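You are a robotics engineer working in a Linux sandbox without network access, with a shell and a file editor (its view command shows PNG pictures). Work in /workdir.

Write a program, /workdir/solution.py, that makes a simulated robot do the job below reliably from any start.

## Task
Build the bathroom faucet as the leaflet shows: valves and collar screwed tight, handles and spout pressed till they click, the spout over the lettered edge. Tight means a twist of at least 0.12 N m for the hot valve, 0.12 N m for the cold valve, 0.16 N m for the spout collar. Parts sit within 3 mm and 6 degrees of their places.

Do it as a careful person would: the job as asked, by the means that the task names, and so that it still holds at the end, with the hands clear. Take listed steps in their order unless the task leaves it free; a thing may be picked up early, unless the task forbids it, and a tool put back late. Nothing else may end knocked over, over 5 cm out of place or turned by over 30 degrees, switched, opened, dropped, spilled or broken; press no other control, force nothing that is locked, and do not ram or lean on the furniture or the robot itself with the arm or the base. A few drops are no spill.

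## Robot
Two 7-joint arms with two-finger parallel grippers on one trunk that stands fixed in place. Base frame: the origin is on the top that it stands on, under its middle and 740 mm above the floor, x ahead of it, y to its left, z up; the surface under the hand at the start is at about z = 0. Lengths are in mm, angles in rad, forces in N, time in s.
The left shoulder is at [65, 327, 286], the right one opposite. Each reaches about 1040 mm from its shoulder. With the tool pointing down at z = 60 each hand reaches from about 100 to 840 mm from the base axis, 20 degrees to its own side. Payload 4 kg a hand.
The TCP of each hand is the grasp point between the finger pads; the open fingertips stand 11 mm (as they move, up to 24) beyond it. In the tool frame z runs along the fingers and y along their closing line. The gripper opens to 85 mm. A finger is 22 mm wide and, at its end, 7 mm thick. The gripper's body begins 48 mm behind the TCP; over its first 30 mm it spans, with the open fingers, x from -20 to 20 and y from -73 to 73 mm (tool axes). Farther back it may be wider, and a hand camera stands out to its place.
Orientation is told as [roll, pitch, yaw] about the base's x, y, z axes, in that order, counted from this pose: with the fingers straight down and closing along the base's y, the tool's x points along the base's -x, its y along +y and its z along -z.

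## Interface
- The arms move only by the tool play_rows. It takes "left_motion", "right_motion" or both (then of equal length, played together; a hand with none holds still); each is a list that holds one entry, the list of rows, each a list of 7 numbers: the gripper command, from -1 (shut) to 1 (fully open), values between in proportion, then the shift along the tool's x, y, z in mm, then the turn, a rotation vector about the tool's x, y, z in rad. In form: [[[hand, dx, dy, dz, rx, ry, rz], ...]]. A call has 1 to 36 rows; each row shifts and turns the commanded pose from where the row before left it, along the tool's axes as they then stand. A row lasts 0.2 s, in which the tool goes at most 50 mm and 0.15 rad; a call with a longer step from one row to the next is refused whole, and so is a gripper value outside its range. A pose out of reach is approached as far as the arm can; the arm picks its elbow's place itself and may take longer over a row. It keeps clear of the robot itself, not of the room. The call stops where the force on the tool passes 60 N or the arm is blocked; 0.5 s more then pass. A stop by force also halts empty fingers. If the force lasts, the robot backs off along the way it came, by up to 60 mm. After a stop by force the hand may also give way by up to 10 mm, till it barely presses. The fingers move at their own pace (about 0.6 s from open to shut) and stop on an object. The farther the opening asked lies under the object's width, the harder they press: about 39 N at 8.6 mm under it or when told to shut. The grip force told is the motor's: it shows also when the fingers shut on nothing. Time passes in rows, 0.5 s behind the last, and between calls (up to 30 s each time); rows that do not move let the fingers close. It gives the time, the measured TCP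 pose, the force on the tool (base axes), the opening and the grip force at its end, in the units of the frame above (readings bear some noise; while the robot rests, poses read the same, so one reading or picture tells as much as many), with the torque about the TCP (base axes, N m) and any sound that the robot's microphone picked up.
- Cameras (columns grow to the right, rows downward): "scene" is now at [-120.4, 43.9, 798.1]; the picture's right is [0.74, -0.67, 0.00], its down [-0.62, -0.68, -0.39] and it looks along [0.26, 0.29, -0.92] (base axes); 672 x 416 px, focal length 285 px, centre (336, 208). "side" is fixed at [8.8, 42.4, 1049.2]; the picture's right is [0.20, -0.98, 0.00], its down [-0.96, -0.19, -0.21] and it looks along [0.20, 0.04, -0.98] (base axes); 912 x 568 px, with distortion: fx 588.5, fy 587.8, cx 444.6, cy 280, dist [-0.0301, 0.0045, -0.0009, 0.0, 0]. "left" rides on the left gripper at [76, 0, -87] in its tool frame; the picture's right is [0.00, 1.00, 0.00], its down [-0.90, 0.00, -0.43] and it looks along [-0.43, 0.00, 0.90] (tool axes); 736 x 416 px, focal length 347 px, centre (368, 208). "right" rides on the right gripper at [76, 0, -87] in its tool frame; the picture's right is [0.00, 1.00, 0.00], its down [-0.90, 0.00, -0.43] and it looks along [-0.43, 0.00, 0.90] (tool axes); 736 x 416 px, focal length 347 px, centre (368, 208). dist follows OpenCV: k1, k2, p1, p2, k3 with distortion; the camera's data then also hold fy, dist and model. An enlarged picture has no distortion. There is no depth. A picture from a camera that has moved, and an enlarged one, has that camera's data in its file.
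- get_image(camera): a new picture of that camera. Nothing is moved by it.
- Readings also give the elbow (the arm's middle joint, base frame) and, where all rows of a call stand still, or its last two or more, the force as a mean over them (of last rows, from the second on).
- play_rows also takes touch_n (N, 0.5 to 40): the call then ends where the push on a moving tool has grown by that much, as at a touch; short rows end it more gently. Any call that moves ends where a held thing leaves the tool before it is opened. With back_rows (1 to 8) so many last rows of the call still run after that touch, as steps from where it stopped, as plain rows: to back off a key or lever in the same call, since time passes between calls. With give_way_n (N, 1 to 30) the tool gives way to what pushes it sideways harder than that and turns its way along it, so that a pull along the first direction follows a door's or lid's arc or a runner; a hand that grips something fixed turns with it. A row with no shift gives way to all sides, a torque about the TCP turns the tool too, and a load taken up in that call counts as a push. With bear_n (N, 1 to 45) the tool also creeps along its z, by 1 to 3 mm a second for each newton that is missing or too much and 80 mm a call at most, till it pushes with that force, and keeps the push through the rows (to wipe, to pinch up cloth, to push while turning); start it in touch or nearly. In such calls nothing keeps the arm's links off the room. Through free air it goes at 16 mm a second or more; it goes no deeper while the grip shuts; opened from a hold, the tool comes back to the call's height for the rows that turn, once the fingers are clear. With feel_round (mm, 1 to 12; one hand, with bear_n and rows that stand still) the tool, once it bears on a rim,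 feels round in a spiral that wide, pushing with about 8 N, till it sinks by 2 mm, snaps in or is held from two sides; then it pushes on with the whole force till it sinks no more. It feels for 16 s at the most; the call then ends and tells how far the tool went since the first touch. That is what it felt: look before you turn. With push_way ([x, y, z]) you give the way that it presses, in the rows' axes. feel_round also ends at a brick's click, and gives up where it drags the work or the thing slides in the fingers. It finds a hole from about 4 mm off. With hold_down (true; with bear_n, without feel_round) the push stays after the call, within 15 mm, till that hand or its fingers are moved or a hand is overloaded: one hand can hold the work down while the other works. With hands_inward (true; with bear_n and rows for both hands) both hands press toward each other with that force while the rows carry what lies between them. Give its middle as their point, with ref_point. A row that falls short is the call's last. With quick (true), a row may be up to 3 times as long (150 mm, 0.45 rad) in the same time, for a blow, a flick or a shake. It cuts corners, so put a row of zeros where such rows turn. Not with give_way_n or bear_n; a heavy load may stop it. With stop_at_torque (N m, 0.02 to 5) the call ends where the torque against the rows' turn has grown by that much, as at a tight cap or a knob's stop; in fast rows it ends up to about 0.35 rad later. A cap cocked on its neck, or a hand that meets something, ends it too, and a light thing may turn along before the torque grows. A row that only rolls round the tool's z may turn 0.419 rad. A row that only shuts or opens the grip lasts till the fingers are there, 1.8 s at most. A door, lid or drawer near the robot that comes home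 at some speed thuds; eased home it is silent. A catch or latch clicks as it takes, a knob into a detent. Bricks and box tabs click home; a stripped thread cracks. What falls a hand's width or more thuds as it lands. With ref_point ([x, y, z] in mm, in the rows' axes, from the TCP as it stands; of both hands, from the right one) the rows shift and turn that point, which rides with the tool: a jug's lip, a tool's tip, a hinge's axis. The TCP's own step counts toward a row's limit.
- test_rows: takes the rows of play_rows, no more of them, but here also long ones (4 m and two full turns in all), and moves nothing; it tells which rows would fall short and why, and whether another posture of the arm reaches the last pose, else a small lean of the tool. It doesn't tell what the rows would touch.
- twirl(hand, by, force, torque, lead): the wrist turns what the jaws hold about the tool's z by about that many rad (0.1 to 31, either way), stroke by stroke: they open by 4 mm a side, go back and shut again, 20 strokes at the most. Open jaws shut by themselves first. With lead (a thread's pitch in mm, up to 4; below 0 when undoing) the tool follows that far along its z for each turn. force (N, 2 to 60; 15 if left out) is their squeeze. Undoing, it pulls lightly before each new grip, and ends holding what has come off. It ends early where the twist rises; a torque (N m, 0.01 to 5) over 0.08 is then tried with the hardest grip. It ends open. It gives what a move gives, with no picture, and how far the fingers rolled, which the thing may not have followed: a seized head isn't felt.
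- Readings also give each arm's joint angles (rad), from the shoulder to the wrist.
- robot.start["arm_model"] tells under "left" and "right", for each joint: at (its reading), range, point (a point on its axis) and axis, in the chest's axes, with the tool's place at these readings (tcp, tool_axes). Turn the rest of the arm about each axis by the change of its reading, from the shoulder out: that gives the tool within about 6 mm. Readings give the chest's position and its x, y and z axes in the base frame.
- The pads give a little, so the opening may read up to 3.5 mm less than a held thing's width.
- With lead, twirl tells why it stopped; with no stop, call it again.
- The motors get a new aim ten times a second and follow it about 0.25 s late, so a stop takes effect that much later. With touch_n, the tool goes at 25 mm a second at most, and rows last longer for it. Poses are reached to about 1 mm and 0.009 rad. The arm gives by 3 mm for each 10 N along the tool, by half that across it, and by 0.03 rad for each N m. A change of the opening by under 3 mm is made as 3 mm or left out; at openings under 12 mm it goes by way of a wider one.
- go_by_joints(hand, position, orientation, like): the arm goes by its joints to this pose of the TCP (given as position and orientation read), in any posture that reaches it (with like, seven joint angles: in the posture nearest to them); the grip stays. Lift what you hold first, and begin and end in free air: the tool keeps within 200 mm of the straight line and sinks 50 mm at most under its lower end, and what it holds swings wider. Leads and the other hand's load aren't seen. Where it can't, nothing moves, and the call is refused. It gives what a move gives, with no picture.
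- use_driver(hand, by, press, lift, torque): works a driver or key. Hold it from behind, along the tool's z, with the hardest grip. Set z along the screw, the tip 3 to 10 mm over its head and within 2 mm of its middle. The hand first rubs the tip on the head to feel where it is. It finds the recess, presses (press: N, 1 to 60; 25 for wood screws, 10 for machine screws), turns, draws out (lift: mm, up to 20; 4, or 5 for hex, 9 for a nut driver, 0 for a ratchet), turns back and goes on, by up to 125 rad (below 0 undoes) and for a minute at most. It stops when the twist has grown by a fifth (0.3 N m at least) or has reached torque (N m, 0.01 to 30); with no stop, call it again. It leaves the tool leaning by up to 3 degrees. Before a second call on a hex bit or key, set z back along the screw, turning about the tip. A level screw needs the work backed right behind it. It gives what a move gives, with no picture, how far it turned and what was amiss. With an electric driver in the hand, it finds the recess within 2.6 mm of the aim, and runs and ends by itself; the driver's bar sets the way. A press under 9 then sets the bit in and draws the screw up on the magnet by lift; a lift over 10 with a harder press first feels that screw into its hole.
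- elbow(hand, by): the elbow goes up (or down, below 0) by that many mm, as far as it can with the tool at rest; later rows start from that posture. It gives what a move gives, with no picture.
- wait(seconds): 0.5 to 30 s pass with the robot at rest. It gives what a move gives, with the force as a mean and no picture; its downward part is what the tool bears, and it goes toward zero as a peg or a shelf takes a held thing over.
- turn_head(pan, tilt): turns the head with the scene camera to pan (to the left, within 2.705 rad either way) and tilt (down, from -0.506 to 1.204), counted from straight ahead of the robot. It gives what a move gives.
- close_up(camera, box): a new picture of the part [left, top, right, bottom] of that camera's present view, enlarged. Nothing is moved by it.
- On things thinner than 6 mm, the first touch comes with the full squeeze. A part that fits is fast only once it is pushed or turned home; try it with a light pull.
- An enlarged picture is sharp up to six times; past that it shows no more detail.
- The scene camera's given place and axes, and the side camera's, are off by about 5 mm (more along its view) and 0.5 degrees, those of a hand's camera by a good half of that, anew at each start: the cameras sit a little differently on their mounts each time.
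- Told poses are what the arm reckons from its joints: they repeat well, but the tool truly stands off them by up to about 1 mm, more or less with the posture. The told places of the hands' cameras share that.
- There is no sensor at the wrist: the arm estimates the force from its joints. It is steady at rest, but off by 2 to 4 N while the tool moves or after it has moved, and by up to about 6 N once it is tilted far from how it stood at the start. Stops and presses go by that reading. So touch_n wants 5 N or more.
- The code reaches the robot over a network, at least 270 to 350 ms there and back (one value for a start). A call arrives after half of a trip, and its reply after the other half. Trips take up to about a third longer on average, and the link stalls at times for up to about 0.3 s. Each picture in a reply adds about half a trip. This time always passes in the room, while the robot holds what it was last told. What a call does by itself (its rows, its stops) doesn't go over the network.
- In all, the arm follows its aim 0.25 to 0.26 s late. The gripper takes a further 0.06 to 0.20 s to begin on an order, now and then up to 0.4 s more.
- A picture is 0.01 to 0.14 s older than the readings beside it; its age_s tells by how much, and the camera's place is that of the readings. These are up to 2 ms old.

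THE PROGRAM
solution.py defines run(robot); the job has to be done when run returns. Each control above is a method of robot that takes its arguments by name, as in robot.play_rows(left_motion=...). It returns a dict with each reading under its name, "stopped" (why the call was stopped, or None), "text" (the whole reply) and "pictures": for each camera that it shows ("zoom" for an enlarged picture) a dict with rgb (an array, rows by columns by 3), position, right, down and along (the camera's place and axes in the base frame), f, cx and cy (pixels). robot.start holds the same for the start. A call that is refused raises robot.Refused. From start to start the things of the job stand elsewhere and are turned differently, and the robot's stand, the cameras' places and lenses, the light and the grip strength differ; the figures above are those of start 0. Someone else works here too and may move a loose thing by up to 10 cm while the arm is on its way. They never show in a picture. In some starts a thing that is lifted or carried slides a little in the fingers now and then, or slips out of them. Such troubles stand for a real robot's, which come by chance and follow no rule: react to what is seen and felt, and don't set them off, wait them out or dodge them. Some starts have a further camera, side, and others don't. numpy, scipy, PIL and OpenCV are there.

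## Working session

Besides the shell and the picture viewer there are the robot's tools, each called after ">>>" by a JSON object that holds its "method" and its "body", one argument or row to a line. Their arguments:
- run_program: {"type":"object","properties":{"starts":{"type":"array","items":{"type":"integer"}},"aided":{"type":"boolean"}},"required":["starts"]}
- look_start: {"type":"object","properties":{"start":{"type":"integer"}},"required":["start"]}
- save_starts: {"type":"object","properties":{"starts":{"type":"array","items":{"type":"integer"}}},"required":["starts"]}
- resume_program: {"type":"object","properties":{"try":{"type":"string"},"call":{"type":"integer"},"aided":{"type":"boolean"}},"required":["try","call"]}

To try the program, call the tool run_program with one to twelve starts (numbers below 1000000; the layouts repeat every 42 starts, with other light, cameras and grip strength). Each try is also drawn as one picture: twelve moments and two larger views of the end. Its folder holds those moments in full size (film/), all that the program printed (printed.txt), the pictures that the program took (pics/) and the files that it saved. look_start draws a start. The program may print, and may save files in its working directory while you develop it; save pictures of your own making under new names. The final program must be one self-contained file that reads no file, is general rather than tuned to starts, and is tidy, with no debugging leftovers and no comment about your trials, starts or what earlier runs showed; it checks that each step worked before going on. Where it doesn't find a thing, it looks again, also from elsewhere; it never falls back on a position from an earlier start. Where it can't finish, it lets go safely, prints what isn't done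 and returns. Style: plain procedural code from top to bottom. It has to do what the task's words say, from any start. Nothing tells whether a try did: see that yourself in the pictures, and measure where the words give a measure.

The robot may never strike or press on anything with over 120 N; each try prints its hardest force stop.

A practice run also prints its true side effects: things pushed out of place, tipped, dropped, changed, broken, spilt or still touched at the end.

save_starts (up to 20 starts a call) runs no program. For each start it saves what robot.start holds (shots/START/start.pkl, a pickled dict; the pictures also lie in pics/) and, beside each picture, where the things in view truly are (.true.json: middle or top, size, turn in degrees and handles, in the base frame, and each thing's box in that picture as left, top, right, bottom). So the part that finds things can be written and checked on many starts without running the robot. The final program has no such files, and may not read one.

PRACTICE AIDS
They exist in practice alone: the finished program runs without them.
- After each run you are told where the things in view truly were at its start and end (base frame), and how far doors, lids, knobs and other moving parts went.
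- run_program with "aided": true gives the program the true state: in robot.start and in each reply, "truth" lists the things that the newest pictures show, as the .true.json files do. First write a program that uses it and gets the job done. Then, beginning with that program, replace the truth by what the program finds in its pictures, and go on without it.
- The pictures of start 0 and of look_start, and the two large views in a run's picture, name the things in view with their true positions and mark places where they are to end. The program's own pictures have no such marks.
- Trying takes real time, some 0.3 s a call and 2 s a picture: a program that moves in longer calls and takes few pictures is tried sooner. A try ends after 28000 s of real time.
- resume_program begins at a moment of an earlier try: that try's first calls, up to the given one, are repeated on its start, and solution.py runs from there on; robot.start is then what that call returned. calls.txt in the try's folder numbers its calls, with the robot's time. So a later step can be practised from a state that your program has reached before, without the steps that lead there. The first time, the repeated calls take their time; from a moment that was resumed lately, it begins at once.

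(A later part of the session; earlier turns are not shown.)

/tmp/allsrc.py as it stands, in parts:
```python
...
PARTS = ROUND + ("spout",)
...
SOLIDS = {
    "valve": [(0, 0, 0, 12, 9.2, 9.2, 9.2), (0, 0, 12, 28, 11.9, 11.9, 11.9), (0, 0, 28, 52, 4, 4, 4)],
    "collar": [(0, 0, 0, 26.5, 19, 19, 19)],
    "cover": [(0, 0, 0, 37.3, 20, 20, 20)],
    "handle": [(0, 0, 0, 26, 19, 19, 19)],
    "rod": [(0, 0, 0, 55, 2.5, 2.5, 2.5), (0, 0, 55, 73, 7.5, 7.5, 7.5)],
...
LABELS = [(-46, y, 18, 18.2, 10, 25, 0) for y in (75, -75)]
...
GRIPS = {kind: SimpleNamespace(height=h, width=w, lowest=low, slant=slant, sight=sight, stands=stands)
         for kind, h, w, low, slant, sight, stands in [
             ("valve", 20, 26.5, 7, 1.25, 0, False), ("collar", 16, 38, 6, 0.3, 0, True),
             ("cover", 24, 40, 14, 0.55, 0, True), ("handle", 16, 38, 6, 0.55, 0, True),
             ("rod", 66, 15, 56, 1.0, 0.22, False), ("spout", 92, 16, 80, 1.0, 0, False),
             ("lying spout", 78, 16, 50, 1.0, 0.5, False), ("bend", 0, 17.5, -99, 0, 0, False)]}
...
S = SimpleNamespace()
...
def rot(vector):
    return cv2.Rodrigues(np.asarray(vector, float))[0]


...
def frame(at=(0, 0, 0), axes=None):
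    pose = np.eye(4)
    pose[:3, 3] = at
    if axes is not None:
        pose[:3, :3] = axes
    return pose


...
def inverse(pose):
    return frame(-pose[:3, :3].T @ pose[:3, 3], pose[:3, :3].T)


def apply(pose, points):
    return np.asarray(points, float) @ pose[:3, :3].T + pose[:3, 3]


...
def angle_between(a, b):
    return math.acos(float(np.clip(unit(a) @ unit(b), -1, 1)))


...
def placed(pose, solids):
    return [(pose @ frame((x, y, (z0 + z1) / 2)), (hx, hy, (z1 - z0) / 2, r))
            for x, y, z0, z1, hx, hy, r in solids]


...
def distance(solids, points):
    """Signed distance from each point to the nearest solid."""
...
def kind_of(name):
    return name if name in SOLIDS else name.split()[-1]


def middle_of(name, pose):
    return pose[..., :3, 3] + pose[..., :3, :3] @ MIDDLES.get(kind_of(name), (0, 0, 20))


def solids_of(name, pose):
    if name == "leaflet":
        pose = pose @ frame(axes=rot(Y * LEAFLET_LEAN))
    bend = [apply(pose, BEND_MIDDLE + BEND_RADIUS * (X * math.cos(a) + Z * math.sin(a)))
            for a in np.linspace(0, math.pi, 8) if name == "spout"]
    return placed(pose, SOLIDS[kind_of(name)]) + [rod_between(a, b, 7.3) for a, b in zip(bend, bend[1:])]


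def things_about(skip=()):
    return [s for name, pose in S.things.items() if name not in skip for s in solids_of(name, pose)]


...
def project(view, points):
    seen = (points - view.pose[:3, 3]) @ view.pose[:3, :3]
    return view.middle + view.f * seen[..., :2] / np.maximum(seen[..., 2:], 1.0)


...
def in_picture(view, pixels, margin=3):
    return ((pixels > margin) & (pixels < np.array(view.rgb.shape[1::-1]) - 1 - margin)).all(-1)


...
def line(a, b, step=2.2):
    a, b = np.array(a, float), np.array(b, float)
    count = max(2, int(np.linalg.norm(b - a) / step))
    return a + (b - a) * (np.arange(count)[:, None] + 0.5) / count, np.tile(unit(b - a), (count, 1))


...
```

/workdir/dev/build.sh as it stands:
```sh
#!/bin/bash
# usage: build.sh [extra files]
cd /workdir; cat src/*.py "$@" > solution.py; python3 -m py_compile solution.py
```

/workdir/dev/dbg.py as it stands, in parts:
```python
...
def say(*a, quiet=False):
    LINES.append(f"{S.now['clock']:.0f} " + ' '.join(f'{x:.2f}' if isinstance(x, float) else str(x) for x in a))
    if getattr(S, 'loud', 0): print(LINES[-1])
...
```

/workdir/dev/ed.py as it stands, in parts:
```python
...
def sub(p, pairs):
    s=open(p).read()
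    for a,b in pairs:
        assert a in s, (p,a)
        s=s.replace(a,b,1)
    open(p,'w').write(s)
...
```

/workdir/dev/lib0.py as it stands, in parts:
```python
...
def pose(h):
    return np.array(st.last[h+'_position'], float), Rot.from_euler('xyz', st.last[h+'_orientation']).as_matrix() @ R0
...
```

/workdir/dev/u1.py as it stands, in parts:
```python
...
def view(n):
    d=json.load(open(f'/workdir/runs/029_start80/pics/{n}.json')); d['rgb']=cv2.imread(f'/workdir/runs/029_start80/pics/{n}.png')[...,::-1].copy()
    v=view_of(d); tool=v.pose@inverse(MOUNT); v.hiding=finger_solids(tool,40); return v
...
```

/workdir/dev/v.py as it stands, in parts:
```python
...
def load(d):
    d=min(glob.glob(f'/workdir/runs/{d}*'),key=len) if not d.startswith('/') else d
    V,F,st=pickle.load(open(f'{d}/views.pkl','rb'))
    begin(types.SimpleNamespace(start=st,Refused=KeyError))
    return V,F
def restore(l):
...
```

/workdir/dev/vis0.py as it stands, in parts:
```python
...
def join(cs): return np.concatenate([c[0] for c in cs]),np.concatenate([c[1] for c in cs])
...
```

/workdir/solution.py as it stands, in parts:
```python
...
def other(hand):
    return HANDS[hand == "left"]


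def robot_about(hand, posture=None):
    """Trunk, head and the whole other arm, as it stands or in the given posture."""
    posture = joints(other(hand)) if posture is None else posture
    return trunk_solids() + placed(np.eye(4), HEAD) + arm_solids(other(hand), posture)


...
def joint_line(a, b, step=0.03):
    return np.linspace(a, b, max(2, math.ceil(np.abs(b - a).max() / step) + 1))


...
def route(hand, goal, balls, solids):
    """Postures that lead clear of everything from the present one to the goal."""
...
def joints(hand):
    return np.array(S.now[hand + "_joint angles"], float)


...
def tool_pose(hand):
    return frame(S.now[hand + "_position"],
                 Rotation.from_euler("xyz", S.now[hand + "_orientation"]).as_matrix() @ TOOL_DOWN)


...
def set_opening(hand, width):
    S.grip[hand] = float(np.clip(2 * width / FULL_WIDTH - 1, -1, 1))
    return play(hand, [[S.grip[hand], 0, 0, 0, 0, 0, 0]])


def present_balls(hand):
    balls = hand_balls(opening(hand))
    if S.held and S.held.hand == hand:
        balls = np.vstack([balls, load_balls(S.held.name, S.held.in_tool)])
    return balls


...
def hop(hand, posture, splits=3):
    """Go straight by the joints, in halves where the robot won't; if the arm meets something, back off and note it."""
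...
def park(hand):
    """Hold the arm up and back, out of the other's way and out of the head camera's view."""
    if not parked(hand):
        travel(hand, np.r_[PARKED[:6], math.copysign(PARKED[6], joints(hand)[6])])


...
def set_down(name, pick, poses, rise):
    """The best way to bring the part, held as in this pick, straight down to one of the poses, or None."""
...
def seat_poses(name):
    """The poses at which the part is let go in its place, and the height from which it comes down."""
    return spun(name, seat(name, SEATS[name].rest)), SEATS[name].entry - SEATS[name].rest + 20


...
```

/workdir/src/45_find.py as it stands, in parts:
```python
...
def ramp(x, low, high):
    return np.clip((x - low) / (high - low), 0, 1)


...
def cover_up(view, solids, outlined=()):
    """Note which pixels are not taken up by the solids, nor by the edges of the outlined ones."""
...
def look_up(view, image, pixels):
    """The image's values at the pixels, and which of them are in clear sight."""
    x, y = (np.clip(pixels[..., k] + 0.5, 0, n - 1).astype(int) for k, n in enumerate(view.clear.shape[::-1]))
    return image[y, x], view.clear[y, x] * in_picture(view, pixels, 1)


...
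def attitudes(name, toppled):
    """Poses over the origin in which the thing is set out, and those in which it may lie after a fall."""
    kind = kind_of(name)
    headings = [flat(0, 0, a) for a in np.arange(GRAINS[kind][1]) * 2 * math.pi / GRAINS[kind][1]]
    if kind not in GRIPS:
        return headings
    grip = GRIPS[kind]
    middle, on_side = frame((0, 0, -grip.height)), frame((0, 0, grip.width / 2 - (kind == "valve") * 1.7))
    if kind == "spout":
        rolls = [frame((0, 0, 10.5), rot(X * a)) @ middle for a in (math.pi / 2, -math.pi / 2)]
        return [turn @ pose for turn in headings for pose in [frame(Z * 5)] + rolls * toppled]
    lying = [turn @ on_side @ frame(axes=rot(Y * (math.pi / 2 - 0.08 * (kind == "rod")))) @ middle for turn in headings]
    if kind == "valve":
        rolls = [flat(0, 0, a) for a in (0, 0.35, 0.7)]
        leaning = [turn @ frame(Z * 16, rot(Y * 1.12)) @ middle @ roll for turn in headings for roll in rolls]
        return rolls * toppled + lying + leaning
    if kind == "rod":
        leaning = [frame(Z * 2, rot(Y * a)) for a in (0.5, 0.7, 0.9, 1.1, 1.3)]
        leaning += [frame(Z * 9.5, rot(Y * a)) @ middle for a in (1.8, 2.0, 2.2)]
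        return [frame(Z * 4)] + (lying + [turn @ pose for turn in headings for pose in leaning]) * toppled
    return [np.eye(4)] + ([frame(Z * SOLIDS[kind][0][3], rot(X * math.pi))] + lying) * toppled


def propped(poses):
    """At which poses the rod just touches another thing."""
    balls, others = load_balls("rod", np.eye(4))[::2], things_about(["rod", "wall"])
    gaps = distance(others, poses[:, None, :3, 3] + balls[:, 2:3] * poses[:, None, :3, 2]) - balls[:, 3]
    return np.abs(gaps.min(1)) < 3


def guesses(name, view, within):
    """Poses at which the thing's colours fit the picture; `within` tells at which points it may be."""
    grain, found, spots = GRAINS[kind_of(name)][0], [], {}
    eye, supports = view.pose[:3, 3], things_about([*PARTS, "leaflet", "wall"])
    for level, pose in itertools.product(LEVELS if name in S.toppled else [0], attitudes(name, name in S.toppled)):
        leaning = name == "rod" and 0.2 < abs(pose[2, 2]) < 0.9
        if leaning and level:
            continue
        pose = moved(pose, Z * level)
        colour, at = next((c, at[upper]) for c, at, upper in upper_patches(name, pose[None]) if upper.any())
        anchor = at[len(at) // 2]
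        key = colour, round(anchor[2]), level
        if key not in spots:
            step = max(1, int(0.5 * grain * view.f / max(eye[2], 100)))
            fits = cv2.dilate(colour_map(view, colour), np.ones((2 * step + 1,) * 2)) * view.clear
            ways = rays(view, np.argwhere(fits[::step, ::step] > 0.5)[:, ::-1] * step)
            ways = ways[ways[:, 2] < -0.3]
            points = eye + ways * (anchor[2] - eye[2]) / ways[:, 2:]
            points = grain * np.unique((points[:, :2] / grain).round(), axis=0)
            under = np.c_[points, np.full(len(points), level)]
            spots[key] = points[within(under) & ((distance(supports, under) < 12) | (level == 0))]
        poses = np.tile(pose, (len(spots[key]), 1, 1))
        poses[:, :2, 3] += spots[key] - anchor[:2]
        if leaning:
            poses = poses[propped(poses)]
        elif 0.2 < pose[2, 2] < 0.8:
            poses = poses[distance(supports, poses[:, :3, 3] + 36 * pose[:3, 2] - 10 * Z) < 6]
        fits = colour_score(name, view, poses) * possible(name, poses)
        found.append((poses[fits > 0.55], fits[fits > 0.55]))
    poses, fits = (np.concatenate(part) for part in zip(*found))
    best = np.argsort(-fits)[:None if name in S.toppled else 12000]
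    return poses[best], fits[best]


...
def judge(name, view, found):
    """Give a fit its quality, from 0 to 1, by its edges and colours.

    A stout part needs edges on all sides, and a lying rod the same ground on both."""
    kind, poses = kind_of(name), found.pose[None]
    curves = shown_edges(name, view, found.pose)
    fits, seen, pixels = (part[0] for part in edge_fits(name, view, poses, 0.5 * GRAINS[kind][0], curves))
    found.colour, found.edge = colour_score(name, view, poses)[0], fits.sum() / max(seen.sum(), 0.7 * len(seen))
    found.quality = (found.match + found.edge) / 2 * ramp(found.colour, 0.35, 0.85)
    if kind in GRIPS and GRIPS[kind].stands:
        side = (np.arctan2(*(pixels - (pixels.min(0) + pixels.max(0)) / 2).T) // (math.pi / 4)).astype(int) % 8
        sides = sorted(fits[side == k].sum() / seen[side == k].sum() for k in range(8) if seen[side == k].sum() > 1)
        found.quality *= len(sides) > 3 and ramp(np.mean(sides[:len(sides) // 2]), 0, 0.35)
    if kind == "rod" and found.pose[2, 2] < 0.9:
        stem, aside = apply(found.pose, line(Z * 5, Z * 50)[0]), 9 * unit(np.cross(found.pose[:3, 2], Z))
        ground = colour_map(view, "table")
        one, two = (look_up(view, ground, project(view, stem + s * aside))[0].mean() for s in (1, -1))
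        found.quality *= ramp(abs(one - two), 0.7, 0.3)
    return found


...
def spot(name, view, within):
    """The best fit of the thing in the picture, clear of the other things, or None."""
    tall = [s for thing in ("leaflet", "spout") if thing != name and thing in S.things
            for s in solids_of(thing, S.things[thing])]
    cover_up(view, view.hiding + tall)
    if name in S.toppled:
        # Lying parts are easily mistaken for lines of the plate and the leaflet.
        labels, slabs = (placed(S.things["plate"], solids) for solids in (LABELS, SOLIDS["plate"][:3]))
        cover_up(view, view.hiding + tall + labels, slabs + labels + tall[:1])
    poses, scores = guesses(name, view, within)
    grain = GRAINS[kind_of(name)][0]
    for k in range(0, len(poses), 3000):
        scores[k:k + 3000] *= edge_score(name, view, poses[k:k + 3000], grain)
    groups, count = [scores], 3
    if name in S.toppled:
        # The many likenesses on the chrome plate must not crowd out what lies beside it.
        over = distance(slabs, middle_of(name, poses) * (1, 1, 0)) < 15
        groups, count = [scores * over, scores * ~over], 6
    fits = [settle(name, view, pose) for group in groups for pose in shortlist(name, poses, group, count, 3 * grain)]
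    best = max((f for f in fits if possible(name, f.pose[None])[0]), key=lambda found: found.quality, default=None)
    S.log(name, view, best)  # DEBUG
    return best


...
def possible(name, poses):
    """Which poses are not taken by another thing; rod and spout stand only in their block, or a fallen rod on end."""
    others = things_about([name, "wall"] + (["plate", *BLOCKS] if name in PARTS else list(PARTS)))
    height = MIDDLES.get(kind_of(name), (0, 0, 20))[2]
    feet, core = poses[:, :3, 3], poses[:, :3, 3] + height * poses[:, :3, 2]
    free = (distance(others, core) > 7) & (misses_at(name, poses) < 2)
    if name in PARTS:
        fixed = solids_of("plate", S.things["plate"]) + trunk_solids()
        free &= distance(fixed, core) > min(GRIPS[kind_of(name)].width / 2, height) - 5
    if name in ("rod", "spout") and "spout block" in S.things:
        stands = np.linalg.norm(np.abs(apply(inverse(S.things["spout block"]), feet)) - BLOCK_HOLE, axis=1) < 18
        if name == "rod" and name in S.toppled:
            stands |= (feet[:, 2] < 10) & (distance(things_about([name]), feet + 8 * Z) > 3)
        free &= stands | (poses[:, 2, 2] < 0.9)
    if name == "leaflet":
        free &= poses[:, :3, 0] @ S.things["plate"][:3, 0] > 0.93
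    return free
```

```bash
cd /workdir; sed -n '/^def spot/,/^def misses_at/p' src/45_find.py; cd dev; python3 - <<'E'
from ed import *
sub('src/45_find.py',[('''        leaning = name == "rod" and 0.2 < abs(pose[2, 2]) < 0.9
        if leaning and level:
            continue
''',''),('''        if leaning:
            poses = poses[propped(poses)]
''','''        if name == "rod" and 0.2 < abs(pose[2, 2]) < 0.9:
            poses = propped(poses[~over_plate(name, poses) & (level == 0)])
'''),('''    """At which poses the rod just touches another thing."""
''','''    """Those poses at which the rod just touches another thing."""
'''),('''    return np.abs(gaps.min(1)) < 3
''','''    return poses[np.abs(gaps.min(1)) < 3]
'''),('''def propped(poses):
''','''def over_plate(name, poses):
    return distance(solids_of("plate", S.things["plate"])[:1], middle_of(name, poses) * (1, 1, 0)) < 15


def propped(poses):
'''),('''        over = distance(slabs, middle_of(name, poses) * (1, 1, 0)) < 15
''','''        over = over_plate(name, poses)
'''),('''        free &= distance(fixed, core) > min(GRIPS[kind_of(name)].width / 2, height) - 5
''','''        free &= distance(fixed, core) > min(GRIPS[kind_of(name)].width / 2, height) - 5
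    if name in S.toppled:
        free &= (distance(things_about([*PARTS, "wall"]), core) > 0) | (poses[:, 2, 2] > 0.9)
''')])
E
cat > x6.py <<'E'
import sys,os
from v import *
import multiprocessing as mp
TRUE={'044_start170':((402.4,-83,1.6),(-.44,-.65,.62)),'043_start170':((386,-74,1),(0,0,1)),'037_start43':((439,-305.5,3),(.036,.996,.08)),'037_start53':((268.6,-23.7,3),(.92,.38,.08)),'043_start168':((295.9,67.8,2),(-.98,.18,.08)),'046_start168':((262,226,19),(-.4,.1,.9))}
def job(a):
    run,k=a
    V,F=load(run); v=restore(V[k]); S.toppled.add('rod'); S.things.pop('rod',None)
    p,a=map(np.array,TRUE[run]); knob=p+64*a
    vis=in_picture(v,project(v,np.array([p,knob])),5).all()
    t=time.process_time(); f=spot('rod',v,on_table); t=time.process_time()-t
    if not f: return f'{run} {k} vis{vis:d} none'
    e=np.linalg.norm(apply(f.pose,64*Z)-knob); an=angle_between(f.pose[:3,2],a)
    return f'{run} {k} {V[k]["tag"]:5s} vis{vis:d} q{f.quality:.2f} {"OK " if e<7 and an<.3 else "   "} e{e:.0f} a{an:.2f} plate{inverse(S.things["plate"]).dot(np.r_[apply(f.pose,64*Z),1])[:3].round()} {t:.0f}s'
if __name__=='__main__':
    J=[('044_start170',k) for k in (0,1,4,5,8,9,14,15,16,17,18,19)]+[('046_start168',k) for k in (0,1,2,5,6,8,12,14)]
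    for run,n in (('043_start170',8),('037_start43',3),('037_start53',3),('043_start168',3)):
        V,F=load(run); J+=[(run,k) for k,l in enumerate(V) if 'rod' in l['toppled'] and not l['held']][:n]
    with mp.Pool(2) as p: print('\n'.join(p.map(job,J)))
E
OMP_NUM_THREADS=1 python3 x6.py
```

```text
def spot(name, view, within):
    """The best fit of the thing in the picture, clear of the other things, or None."""
    tall = [s for thing in ("leaflet", "spout") if thing != name and thing in S.things
            for s in solids_of(thing, S.things[thing])]
    cover_up(view, view.hiding + tall)
    if name in S.toppled:
        # Lying parts are easily mistaken for lines of the plate and the leaflet.
        labels, slabs = (placed(S.things["plate"], solids) for solids in (LABELS, SOLIDS["plate"][:3]))
        cover_up(view, view.hiding + tall + labels, slabs + labels + tall[:1])
    poses, scores = guesses(name, view, within)
    grain = GRAINS[kind_of(name)][0]
    for k in range(0, len(poses), 3000):
        scores[k:k + 3000] *= edge_score(name, view, poses[k:k + 3000], grain)
    groups, count = [scores], 3
    if name in S.toppled:
        # The many likenesses on the chrome plate must not crowd out what lies beside it.
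        over = distance(slabs, middle_of(name, poses) * (1, 1, 0)) < 15
        groups, count = [scores * over, scores * ~over], 6
    fits = [settle(name, view, pose) for group in groups for pose in shortlist(name, poses, group, count, 3 * grain)]
    best = max((f for f in fits if possible(name, f.pose[None])[0]), key=lambda found: found.quality, default=None)
    S.log(name, view, best)  # DEBUG
    return best


def misses_at(name, poses):
044_start170 0 left  vis1 q0.33     e181 a2.62 plate[ 44. -26.  30.] 11s
044_start170 1 left  vis1 q0.42     e9 a0.20 plate[  73. -201.   50.] 15s
044_start170 4 left  vis1 q0.38     e125 a0.65 plate[ 28. -87.  44.] 11s
044_start170 5 left  vis1 q0.39     e232 a0.59 plate[35. 24. 47.] 13s
044_start170 8 right vis1 q0.55 OK  e6 a0.13 plate[  72. -205.   47.] 10s
044_start170 9 right vis0 q0.42     e61 a2.83 plate[  95. -157.   11.] 12s
044_start170 14 right vis0 q0.50     e36 a1.31 plate[  83. -191.   10.] 10s
044_start170 15 right vis1 q0.50 OK  e2 a0.00 plate[  72. -205.   44.] 15s
044_start170 16 right vis1 q0.49 OK  e6 a0.14 plate[  72. -205.   47.] 9s
044_start170 17 right vis1 q0.44     e163 a2.94 plate[ 215. -132.   12.] 13s
044_start170 18 right vis1 q0.50     e10 a0.20 plate[  71. -206.   51.] 10s
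044_start170 19 right vis1 q0.47     e10 a0.20 plate[  71. -205.   51.] 13s
046_start168 0 right vis1 q0.40     e57 a1.57 plate[ 56. -15.  27.] 16s
046_start168 1 right vis1 q0.48     e50 a1.34 plate[ 46. -12.  30.] 9s
046_start168 2 right vis0 q0.54     e36 a1.61 plate[49.  3. 43.] 8s
046_start168 5 right vis1 q0.46     e39 a1.45 plate[ 47. -12.  43.] 10s
046_start168 6 right vis1 q0.47     e36 a1.63 plate[49.  3. 44.] 14s
046_start168 8 right vis1 q0.40     e36 a1.61 plate[41.  8. 42.] 8s
046_start168 12 right vis1 q0.47     e39 a1.47 plate[ 43. -17.  43.] 10s
046_start168 14 right vis1 q0.54     e44 a1.42 plate[ 60. -14.  44.] 9s
043_start170 102 left  vis1 q0.67 OK  e3 a0.00 plate[  83. -154.   67.] 10s
043_start170 103 left  vis1 q0.38     e165 a1.49 plate[50.  6. 44.] 14s
043_start170 104 left  vis1 q0.42     e90 a1.49 plate[ 27. -88.  43.] 11s
043_start170 105 left  vis1 q0.36     e161 a1.49 plate[49.  2. 43.] 13s
043_start170 106 left  vis1 q0.36     e130 a0.42 plate[ 186. -235.   62.] 9s
043_start170 107 left  vis1 q0.29     e188 a1.49 plate[-31. -10.  26.] 10s
043_start170 108 left  vis1 q0.22     e130 a0.50 plate[ 187. -232.   59.] 9s
043_start170 109 left  vis1 q0.35     e132 a0.42 plate[ 188. -234.   58.] 10s
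037_start43 106 left  vis0 q0.62 OK  e2 a0.03 plate[ 139. -322.    6.] 8s
037_start43 107 left  vis1 q0.62 OK  e0 a0.00 plate[ 139. -322.    8.] 6s
037_start43 108 left  vis0 q0.70 OK  e1 a0.02 plate[ 139. -321.    7.] 6s
037_start53 125 right vis1 q0.56 OK  e1 a0.01 plate[  76. -128.    9.] 11s
037_start53 126 left  vis1 q0.37 OK  e1 a0.04 plate[  77. -129.    9.] 11s
037_start53 127 left  vis1 q0.56 OK  e0 a0.00 plate[  77. -128.    8.] 9s
043_start168 113 right vis1 q0.50 OK  e7 a0.13 plate[  33. -151.   13.] 10s
043_start168 114 right vis1 q0.41 OK  e3 a0.11 plate[  33. -149.    8.] 10s
043_start168 115 right vis1 q0.66 OK  e0 a0.01 plate[  31. -151.    7.] 8s
```

```bash
cd /workdir/dev; python3 - <<'E'
from ed import *
sub('src/45_find.py',[('''        leaning = [frame(Z * 2, rot(Y * a)) for a in (0.5, 0.7, 0.9, 1.1, 1.3)]
        leaning += [frame(Z * 9.5, rot(Y * a)) @ middle for a in (1.8, 2.0, 2.2)]
        return [frame(Z * 4)] + (lying + [turn @ pose for turn in headings for pose in leaning]) * toppled
''','''        leaning = [turn @ frame(Z * 2, rot(Y * tilt)) for turn in headings for tilt in (0.5, 0.7, 0.9, 1.1, 1.3)]
        return [frame(Z * 4)] + (lying + leaning) * toppled
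'''),('''        if name == "rod" and 0.2 < abs(pose[2, 2]) < 0.9:
''','''        if name == "rod" and 0.2 < pose[2, 2] < 0.9:
'''),('''        labels, slabs = (placed(S.things["plate"], solids) for solids in (LABELS, SOLIDS["plate"][:3]))
        cover_up(view, view.hiding + tall + labels, slabs + labels + tall[:1])
''','''        labels, plate = placed(S.things["plate"], LABELS), solids_of("plate", S.things["plate"])
        cover_up(view, view.hiding + tall + labels + plate[2:] * (name == "rod"), plate[:3] + labels + tall[:1])
'''),('''        found.quality *= ramp(abs(one - two), 0.7, 0.3)
''','''        knob = look_up(view, ground, project(view, apply(found.pose, line(Z * 50, Z * 73)[0])))[1].mean()
        found.quality *= ramp(abs(one - two), 0.7, 0.3) * ramp(knob, 0.3, 0.7)
'''),('''    A stout part needs edges on all sides, and a lying rod the same ground on both."""''','''    A stout part needs edges on all sides, and a lying rod the same ground on both and its knob in sight."""''')])
E
OMP_NUM_THREADS=1 python3 x6.py
```

```text
044_start170 0 left  vis1 q0.32     e179 a2.68 plate[ 44. -28.  25.] 10s
044_start170 1 left  vis1 q0.42     e9 a0.20 plate[  73. -201.   50.] 11s
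044_start170 4 left  vis1 q0.30     e185 a2.59 plate[ 38. -24.  22.] 9s
044_start170 5 left  vis1 q0.30     e17 a0.40 plate[  71. -206.   58.] 10s
044_start170 8 right vis1 q0.55 OK  e6 a0.13 plate[  72. -205.   47.] 10s
044_start170 9 right vis0 q0.39     e130 a0.74 plate[ 33. -80.  43.] 11s
044_start170 14 right vis0 q0.27     e184 a2.17 plate[ 44. -23.  30.] 8s
044_start170 15 right vis1 q0.50 OK  e2 a0.00 plate[  72. -205.   44.] 12s
044_start170 16 right vis1 q0.49 OK  e6 a0.14 plate[  72. -205.   47.] 7s
044_start170 17 right vis1 q0.45     e15 a0.37 plate[  71. -204.   56.] 12s
044_start170 18 right vis1 q0.50     e10 a0.20 plate[  71. -206.   51.] 9s
044_start170 19 right vis1 q0.47     e10 a0.20 plate[  71. -205.   51.] 12s
046_start168 0 right vis1 q0.34     e99 a1.33 plate[33. 87. 26.] 15s
046_start168 1 right vis1 q0.32     e99 a1.61 plate[ 37. -91.  43.] 9s
046_start168 2 right vis0 q0.31     e58 a1.50 plate[ 47. -21.  25.] 8s
046_start168 5 right vis1 q0.30     e58 a1.54 plate[ 53. -18.  26.] 10s
046_start168 6 right vis1 q0.40     e57 a1.46 plate[ 46. -22.  26.] 13s
046_start168 8 right vis1 q0.23     e55 a2.09 plate[30. 46. 44.] 7s
046_start168 12 right vis1 q0.46     e57 a1.47 plate[ 43. -26.  27.] 9s
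046_start168 14 right vis1 q0.35     e58 a1.54 plate[ 54. -19.  26.] 9s
043_start170 102 left  vis1 q0.67 OK  e3 a0.00 plate[  83. -154.   67.] 10s
043_start170 103 left  vis1 q0.31     e127 a0.39 plate[ 193. -219.   57.] 14s
043_start170 104 left  vis1 q0.33     e143 a1.86 plate[ 39. -25.  23.] 11s
043_start170 105 left  vis1 q0.11     e101 a0.43 plate[  -0. -210.   56.] 12s
043_start170 106 left  vis1 q0.36     e130 a0.42 plate[ 186. -235.   62.] 9s
043_start170 107 left  vis1 q0.24     e130 a0.48 plate[ 188. -231.   57.] 10s
043_start170 108 left  vis1 q0.22     e130 a0.50 plate[ 187. -232.   59.] 9s
043_start170 109 left  vis1 q0.35     e132 a0.42 plate[ 188. -234.   58.] 10s
037_start43 106 left  vis0 q0.62 OK  e2 a0.03 plate[ 139. -322.    6.] 7s
037_start43 107 left  vis1 q0.62 OK  e0 a0.00 plate[ 139. -322.    8.] 6s
037_start43 108 left  vis0 q0.70 OK  e1 a0.02 plate[ 139. -321.    7.] 6s
037_start53 125 right vis1 q0.56 OK  e1 a0.01 plate[  76. -128.    9.] 11s
037_start53 126 left  vis1 q0.45 OK  e1 a0.02 plate[  77. -129.    9.] 10s
037_start53 127 left  vis1 q0.56 OK  e0 a0.00 plate[  77. -128.    8.] 9s
043_start168 113 right vis1 q0.50 OK  e7 a0.13 plate[  33. -151.   13.] 10s
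043_start168 114 right vis1 q0.41 OK  e3 a0.11 plate[  33. -149.    8.] 10s
043_start168 115 right vis1 q0.66 OK  e0 a0.01 plate[  31. -151.    7.] 8s
```

```bash
cd /workdir/dev; cat > exp_k.py <<'E'

_deliver_plain = deliver
_DROPS = {"rod": 2, "spout": 1}
def deliver(name):
    held = S.held
    if _DROPS.get(name) and not held.rests:
        _DROPS[name] -= 1; hand = held.hand; S.drop_time = S.now['clock']
        rng = np.random.default_rng(int(abs(S.robot.start['left_position'][0]) * 10 + S.now['clock']))
        place = set_down(name, held, *seat_poses(name))
        if place:
            park(other(hand))
            way = [joints(hand)] + route(hand, place.posture, present_balls(hand), things_about() + robot_about(hand) + S.fences + S.bumps)
            lines = [joint_line(a, b) for a, b in zip(way, way[1:])]
            left = int(sum(map(len, lines)) * rng.uniform(0, 0.6))
            for q in lines:
                hop(hand, q[min(left, len(q) - 1)]); left -= len(q)
                if left < 0: break
            say('DROP', name, tool_pose(hand)[:3, 3])
            set_opening(hand, held.grip.width + 14); set_opening(hand, 0)
    _deliver_plain(name)

class GiveUp(Exception): pass
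_snap_plain = snap
def snap(*a):
    if S.now['clock'] - getattr(S, 'drop_time', 1e9) > 1100: raise GiveUp('too long')
    view = _snap_plain(*a)
    for t in S.now.get('truth') or ():
        if t['name'] in ('plug rod', 'faucet spout') and hasattr(S, 'drop_time') and not S.held:
            key = (t['name'], tuple(np.round(np.array(t['centre']) / 4)))
            if key not in S.__dict__.setdefault('told', set()):
                S.told.add(key); say('TRUTH', t['name'], t['centre'], t.get('yaw'), t.get('tilt'))
    return view
E
./build.sh dev/dbg.py dev/exp_k.py
```

```text
(no output)
```

>>> {"method": "run_program", "body": {
  "starts": [260,263,266,269,272,275,278,281],
  "aided": true
}}

```text
start 260: the program ran to its end; ended at 1539 s after 516 calls; force stops 0; side effects: none; picture: runs/048_start260/film.png
truly, at the start (base frame, mm): valve cover middle [520.0, 550.0, 19.0], turned -150.0 degrees; valve cover middle [372.0, 525.0, 19.0], turned 55.0 degrees; plug rod middle [402.0, -68.0, 41.0], turned -79.0 degrees; hot valve middle [366.0, 394.0, 12.0], turned -11.0 degrees; hot faucet handle middle [419.0, 191.0, 13.0], turned 134.0 degrees; cold faucet handle middle [173.0, 8.0, 13.0], turned 98.0 degrees; spout collar middle [401.0, 301.0, 13.0], turned 73.0 degrees; faucet spout middle [352.0, 0.0, 80.0], turned -79.0 degrees; spout block middle [394.0, -28.0, 17.0], turned -79.0 degrees; leaflet middle [630.0, 235.0, 133.0], turned -90.0 degrees; valve block middle [262.0, 465.0, 10.0], turned -90.0 degrees
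truly, at the end (base frame, mm): valve cover middle [302.0, 305.0, 57.0], turned 180.0 degrees; valve cover middle [302.0, 155.0, 57.0], turned -6.0 degrees; plug rod middle [340.0, 229.0, 74.0], turned -145.0 degrees; hot valve middle [302.0, 305.0, 66.0], turned -164.0 degrees; hot faucet handle middle [302.0, 305.0, 90.0], turned 150.0 degrees; cold faucet handle middle [302.0, 155.0, 90.0], turned 83.0 degrees; spout collar middle [302.0, 230.0, 52.0], turned 73.0 degrees; faucet spout middle [268.0, 230.0, 111.0], turned -89.0 degrees
The faucet is built.

start 263: the program ran to its end; ended at 1806 s after 572 calls; force stops 0; side effects: none; picture: runs/048_start263/film.png
truly, at the start (base frame, mm): valve cover middle [350.0, 168.0, 19.0], turned -22.0 degrees; valve cover middle [289.0, 325.0, 19.0], turned -97.0 degrees; plug rod middle [225.0, -119.0, 41.0], turned -70.0 degrees; hot valve middle [163.0, 201.0, 12.0], turned 135.0 degrees; hot faucet handle middle [53.0, 124.0, 13.0], turned 112.0 degrees; cold valve middle [165.0, 115.0, 12.0], turned -9.0 degrees; cold faucet handle middle [375.0, 76.0, 13.0], turned -155.0 degrees; spout collar middle [339.0, 418.0, 13.0], turned 25.0 degrees; faucet spout middle [166.0, -61.0, 80.0], turned -70.0 degrees; leaflet middle [584.0, 170.0, 133.0], turned -84.0 degrees; spout block middle [211.0, -82.0, 17.0], turned -70.0 degrees; valve block middle [212.0, 365.0, 10.0], turned -90.0 degrees
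truly, at the end (base frame, mm): valve cover middle [251.0, 55.0, 57.0], turned -38.0 degrees; valve cover middle [252.0, 205.0, 57.0], turned -97.0 degrees; plug rod middle [290.0, 130.0, 74.0], turned -151.0 degrees; hot valve middle [252.0, 205.0, 66.0], turned -89.0 degrees; hot faucet handle middle [252.0, 205.0, 90.0], turned 96.0 degrees; cold valve middle [252.0, 55.0, 66.0], turned 60.0 degrees; cold faucet handle middle [252.0, 55.0, 90.0], turned -139.0 degrees; spout collar middle [252.0, 130.0, 52.0], turned -34.0 degrees; faucet spout middle [218.0, 131.0, 111.0], turned -91.0 degrees
The faucet is built.

start 266: the program ran to its end; ended at 1414 s after 489 calls; force stops 0; side effects: none; picture: runs/048_start266/film.png
truly, at the start (base frame, mm): valve cover middle [74.0, 222.0, 19.0], turned -65.0 degrees; valve cover middle [164.0, 76.0, 19.0], turned -136.0 degrees; plug rod middle [290.0, -304.0, 41.0], turned -83.0 degrees; hot valve middle [388.0, 135.0, 12.0], turned 4.0 degrees; hot faucet handle middle [165.0, -171.0, 13.0], turned -122.0 degrees; cold valve middle [221.0, -58.0, 12.0], turned 173.0 degrees; cold faucet handle middle [415.0, -84.0, 13.0], turned -150.0 degrees; spout collar middle [430.0, -7.0, 13.0], turned 60.0 degrees; faucet spout middle [245.0, -234.0, 80.0], turned -83.0 degrees; leaflet middle [625.0, 26.0, 133.0], turned -78.0 degrees; spout block middle [285.0, -264.0, 17.0], turned -83.0 degrees; valve block middle [262.0, 215.0, 10.0], turned -90.0 degrees
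truly, at the end (base frame, mm): valve cover middle [302.0, -95.0, 57.0], turned 133.0 degrees; valve cover middle [303.0, 56.0, 57.0], turned -153.0 degrees; plug rod middle [340.0, -20.0, 74.0], turned 126.0 degrees; hot valve middle [302.0, 55.0, 66.0], turned 60.0 degrees; hot faucet handle middle [302.0, 55.0, 90.0], turned -76.0 degrees; cold valve middle [302.0, -95.0, 66.0], turned 107.0 degrees; cold faucet handle middle [302.0, -95.0, 90.0], turned -163.0 degrees; spout collar middle [302.0, -20.0, 52.0], turned 45.0 degrees; faucet spout middle [268.0, -19.0, 111.0], turned -91.0 degrees
The faucet is built.

start 269: the program ran to its end; ended at 2040 s after 602 calls; force stops 0; side effects: none; picture: runs/048_start269/film.png
truly, at the start (base frame, mm): valve cover middle [121.0, 204.0, 19.0], turned 9.0 degrees; valve cover middle [376.0, 194.0, 19.0], turned -161.0 degrees; plug rod middle [298.0, -113.0, 41.0], turned -84.0 degrees; hot valve middle [106.0, 20.0, 12.0], turned 92.0 degrees; hot faucet handle middle [112.0, -166.0, 13.0], turned -47.0 degrees; cold valve middle [364.0, 398.0, 12.0], turned 50.0 degrees; cold faucet handle middle [401.0, -133.0, 13.0], turned 6.0 degrees; spout collar middle [358.0, 262.0, 13.0], turned 113.0 degrees; faucet spout middle [254.0, -42.0, 80.0], turned -84.0 degrees; leaflet middle [548.0, 195.0, 133.0], turned -87.0 degrees; spout block middle [294.0, -73.0, 17.0], turned -84.0 degrees
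truly, at the end (base frame, mm): valve cover middle [252.0, 205.0, 57.0], turned 10.0 degrees; valve cover middle [252.0, 55.0, 57.0], turned -160.0 degrees; plug rod middle [252.0, 6.0, 22.0], turned -44.0 degrees; hot valve middle [252.0, 205.0, 66.0], turned 90.0 degrees; hot faucet handle middle [252.0, 205.0, 90.0], turned 13.0 degrees; cold valve middle [252.0, 55.0, 66.0], turned -75.0 degrees; cold faucet handle middle [252.0, 55.0, 90.0], turned 36.0 degrees; spout collar middle [252.0, 130.0, 52.0], turned 28.0 degrees; faucet spout middle [254.0, -42.0, 80.0], turned -84.0 degrees
Stopped: the rod could not be fitted (the jaws missed the rod). Not done: rod, spout.

start 272: the program ran to its end; ended at 1903 s after 577 calls; force stops 0; side effects: none; picture: runs/048_start272/film.png
truly, at the start (base frame, mm): valve cover middle [401.0, 34.0, 19.0], turned 52.0 degrees; valve cover middle [160.0, 297.0, 19.0], turned 134.0 degrees; plug rod middle [300.0, -74.0, 41.0], turned -85.0 degrees; hot valve middle [364.0, 445.0, 12.0], turned -23.0 degrees; hot faucet handle middle [415.0, -151.0, 13.0], turned 66.0 degrees; cold valve middle [246.0, 556.0, 12.0], turned 152.0 degrees; cold faucet handle middle [162.0, 182.0, 13.0], turned 176.0 degrees; spout collar middle [364.0, 513.0, 13.0], turned -90.0 degrees; faucet spout middle [258.0, -2.0, 80.0], turned -85.0 degrees; spout block middle [297.0, -34.0, 17.0], turned -85.0 degrees; leaflet middle [645.0, 140.0, 133.0], turned -88.0 degrees; valve block middle [262.0, 415.0, 10.0], turned -90.0 degrees
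truly, at the end (base frame, mm): valve cover middle [302.0, 255.0, 57.0], turned 83.0 degrees; valve cover middle [303.0, 105.0, 57.0], turned 119.0 degrees; plug rod middle [340.0, 180.0, 74.0], turned -130.0 degrees; hot valve middle [302.0, 255.0, 66.0], turned -149.0 degrees; hot faucet handle middle [302.0, 255.0, 90.0], turned 111.0 degrees; cold valve middle [302.0, 105.0, 66.0], turned -72.0 degrees; cold faucet handle middle [302.0, 105.0, 90.0], turned 162.0 degrees; spout collar middle [302.0, 180.0, 52.0], turned 178.0 degrees; faucet spout middle [268.0, 180.0, 111.0], turned -90.0 degrees
The faucet is built.

start 275: the program ran to its end; ended at 1404 s after 531 calls; force stops 0; side effects: none; picture: runs/048_start275/film.png
truly, at the start (base frame, mm): valve cover middle [173.0, 482.0, 19.0], turned 118.0 degrees; valve cover middle [445.0, 521.0, 19.0], turned -110.0 degrees; plug rod middle [319.0, -36.0, 41.0], turned -87.0 degrees; hot valve middle [184.0, 196.0, 12.0], turned -153.0 degrees; hot faucet handle middle [118.0, -47.0, 13.0], turned 111.0 degrees; cold valve middle [332.0, 514.0, 12.0], turned -9.0 degrees; cold faucet handle middle [491.0, 75.0, 13.0], turned -11.0 degrees; spout collar middle [433.0, 588.0, 13.0], turned -101.0 degrees; faucet spout middle [280.0, 37.0, 80.0], turned -87.0 degrees; spout block middle [317.0, 4.0, 17.0], turned -87.0 degrees; leaflet middle [634.0, 189.0, 133.0], turned -88.0 degrees; valve block middle [262.0, 515.0, 10.0], turned -90.0 degrees
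truly, at the end (base frame, mm): valve cover middle [302.0, 204.0, 57.0], turned 28.0 degrees; valve cover middle [302.0, 355.0, 57.0], turned -140.0 degrees; plug rod middle [340.0, 280.0, 74.0], turned -105.0 degrees; hot valve middle [302.0, 355.0, 66.0], turned -75.0 degrees; hot faucet handle middle [302.0, 355.0, 90.0], turned -173.0 degrees; cold valve middle [302.0, 205.0, 66.0], turned -149.0 degrees; cold faucet handle middle [302.0, 205.0, 90.0], turned 4.0 degrees; spout collar middle [302.0, 280.0, 52.0], turned 168.0 degrees; faucet spout middle [268.0, 279.0, 111.0], turned -89.0 degrees
The faucet is built.

start 278: the program ran to its end; ended at 1377 s after 476 calls; force stops 0; side effects: none; picture: runs/048_start278/film.png
truly, at the start (base frame, mm): valve cover middle [465.0, 275.0, 19.0], turned -69.0 degrees; valve cover middle [403.0, 30.0, 19.0], turned 119.0 degrees; plug rod middle [394.0, -186.0, 41.0], turned -130.0 degrees; hot valve middle [221.0, 184.0, 12.0], turned -8.0 degrees; hot faucet handle middle [194.0, -186.0, 13.0], turned 160.0 degrees; cold valve middle [182.0, 294.0, 12.0], turned 38.0 degrees; cold faucet handle middle [218.0, -34.0, 13.0], turned -120.0 degrees; spout collar middle [392.0, 226.0, 13.0], turned -130.0 degrees; faucet spout middle [415.0, -106.0, 80.0], turned -130.0 degrees; leaflet middle [640.0, 133.0, 133.0], turned -88.0 degrees; spout block middle [420.0, -156.0, 17.0], turned -130.0 degrees; valve block middle [262.0, 315.0, 10.0], turned -90.0 degrees
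truly, at the end (base frame, mm): valve cover middle [302.0, 155.0, 57.0], turned -99.0 degrees; valve cover middle [302.0, 5.0, 57.0], turned 133.0 degrees; plug rod middle [340.0, 80.0, 74.0], turned -117.0 degrees; hot valve middle [302.0, 155.0, 66.0], turned 90.0 degrees; hot faucet handle middle [302.0, 155.0, 90.0], turned -155.0 degrees; cold valve middle [302.0, 5.0, 66.0], turned 36.0 degrees; cold faucet handle middle [302.0, 5.0, 90.0], turned -150.0 degrees; spout collar middle [302.0, 80.0, 52.0], turned -137.0 degrees; faucet spout middle [268.0, 80.0, 111.0], turned -90.0 degrees
The faucet is built.

start 281: the program ran to its end; ended at 2230 s after 636 calls; force stops 0; side effects: none; picture: runs/048_start281/film.png
truly, at the start (base frame, mm): valve cover middle [174.0, 216.0, 19.0], turned -176.0 degrees; valve cover middle [407.0, -79.0, 19.0], turned -144.0 degrees; plug rod middle [371.0, -312.0, 41.0], turned -100.0 degrees; hot valve middle [435.0, 165.0, 12.0], turned -180.0 degrees; hot faucet handle middle [227.0, -286.0, 13.0], turned 65.0 degrees; cold valve middle [379.0, 210.0, 12.0], turned 86.0 degrees; cold faucet handle middle [114.0, -107.0, 13.0], turned -29.0 degrees; spout collar middle [423.0, 361.0, 13.0], turned -167.0 degrees; faucet spout middle [348.0, -232.0, 80.0], turned -100.0 degrees; leaflet middle [665.0, -9.0, 133.0], turned -89.0 degrees; spout block middle [378.0, -272.0, 17.0], turned -100.0 degrees
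truly, at the end (base frame, mm): valve cover middle [302.0, 55.0, 57.0], turned 154.0 degrees; valve cover middle [302.0, -95.0, 57.0], turned -129.0 degrees; plug rod middle [340.0, -20.0, 74.0], turned -64.0 degrees; hot valve middle [302.0, 55.0, 66.0], turned 150.0 degrees; hot faucet handle middle [302.0, 55.0, 90.0], turned 95.0 degrees; cold valve middle [302.0, -95.0, 66.0], turned 105.0 degrees; cold faucet handle middle [302.0, -95.0, 90.0], turned 1.0 degrees; spout collar middle [302.0, -20.0, 52.0], turned 134.0 degrees; faucet spout middle [268.0, -21.0, 111.0], turned -89.0 degrees
The faucet is built.
```

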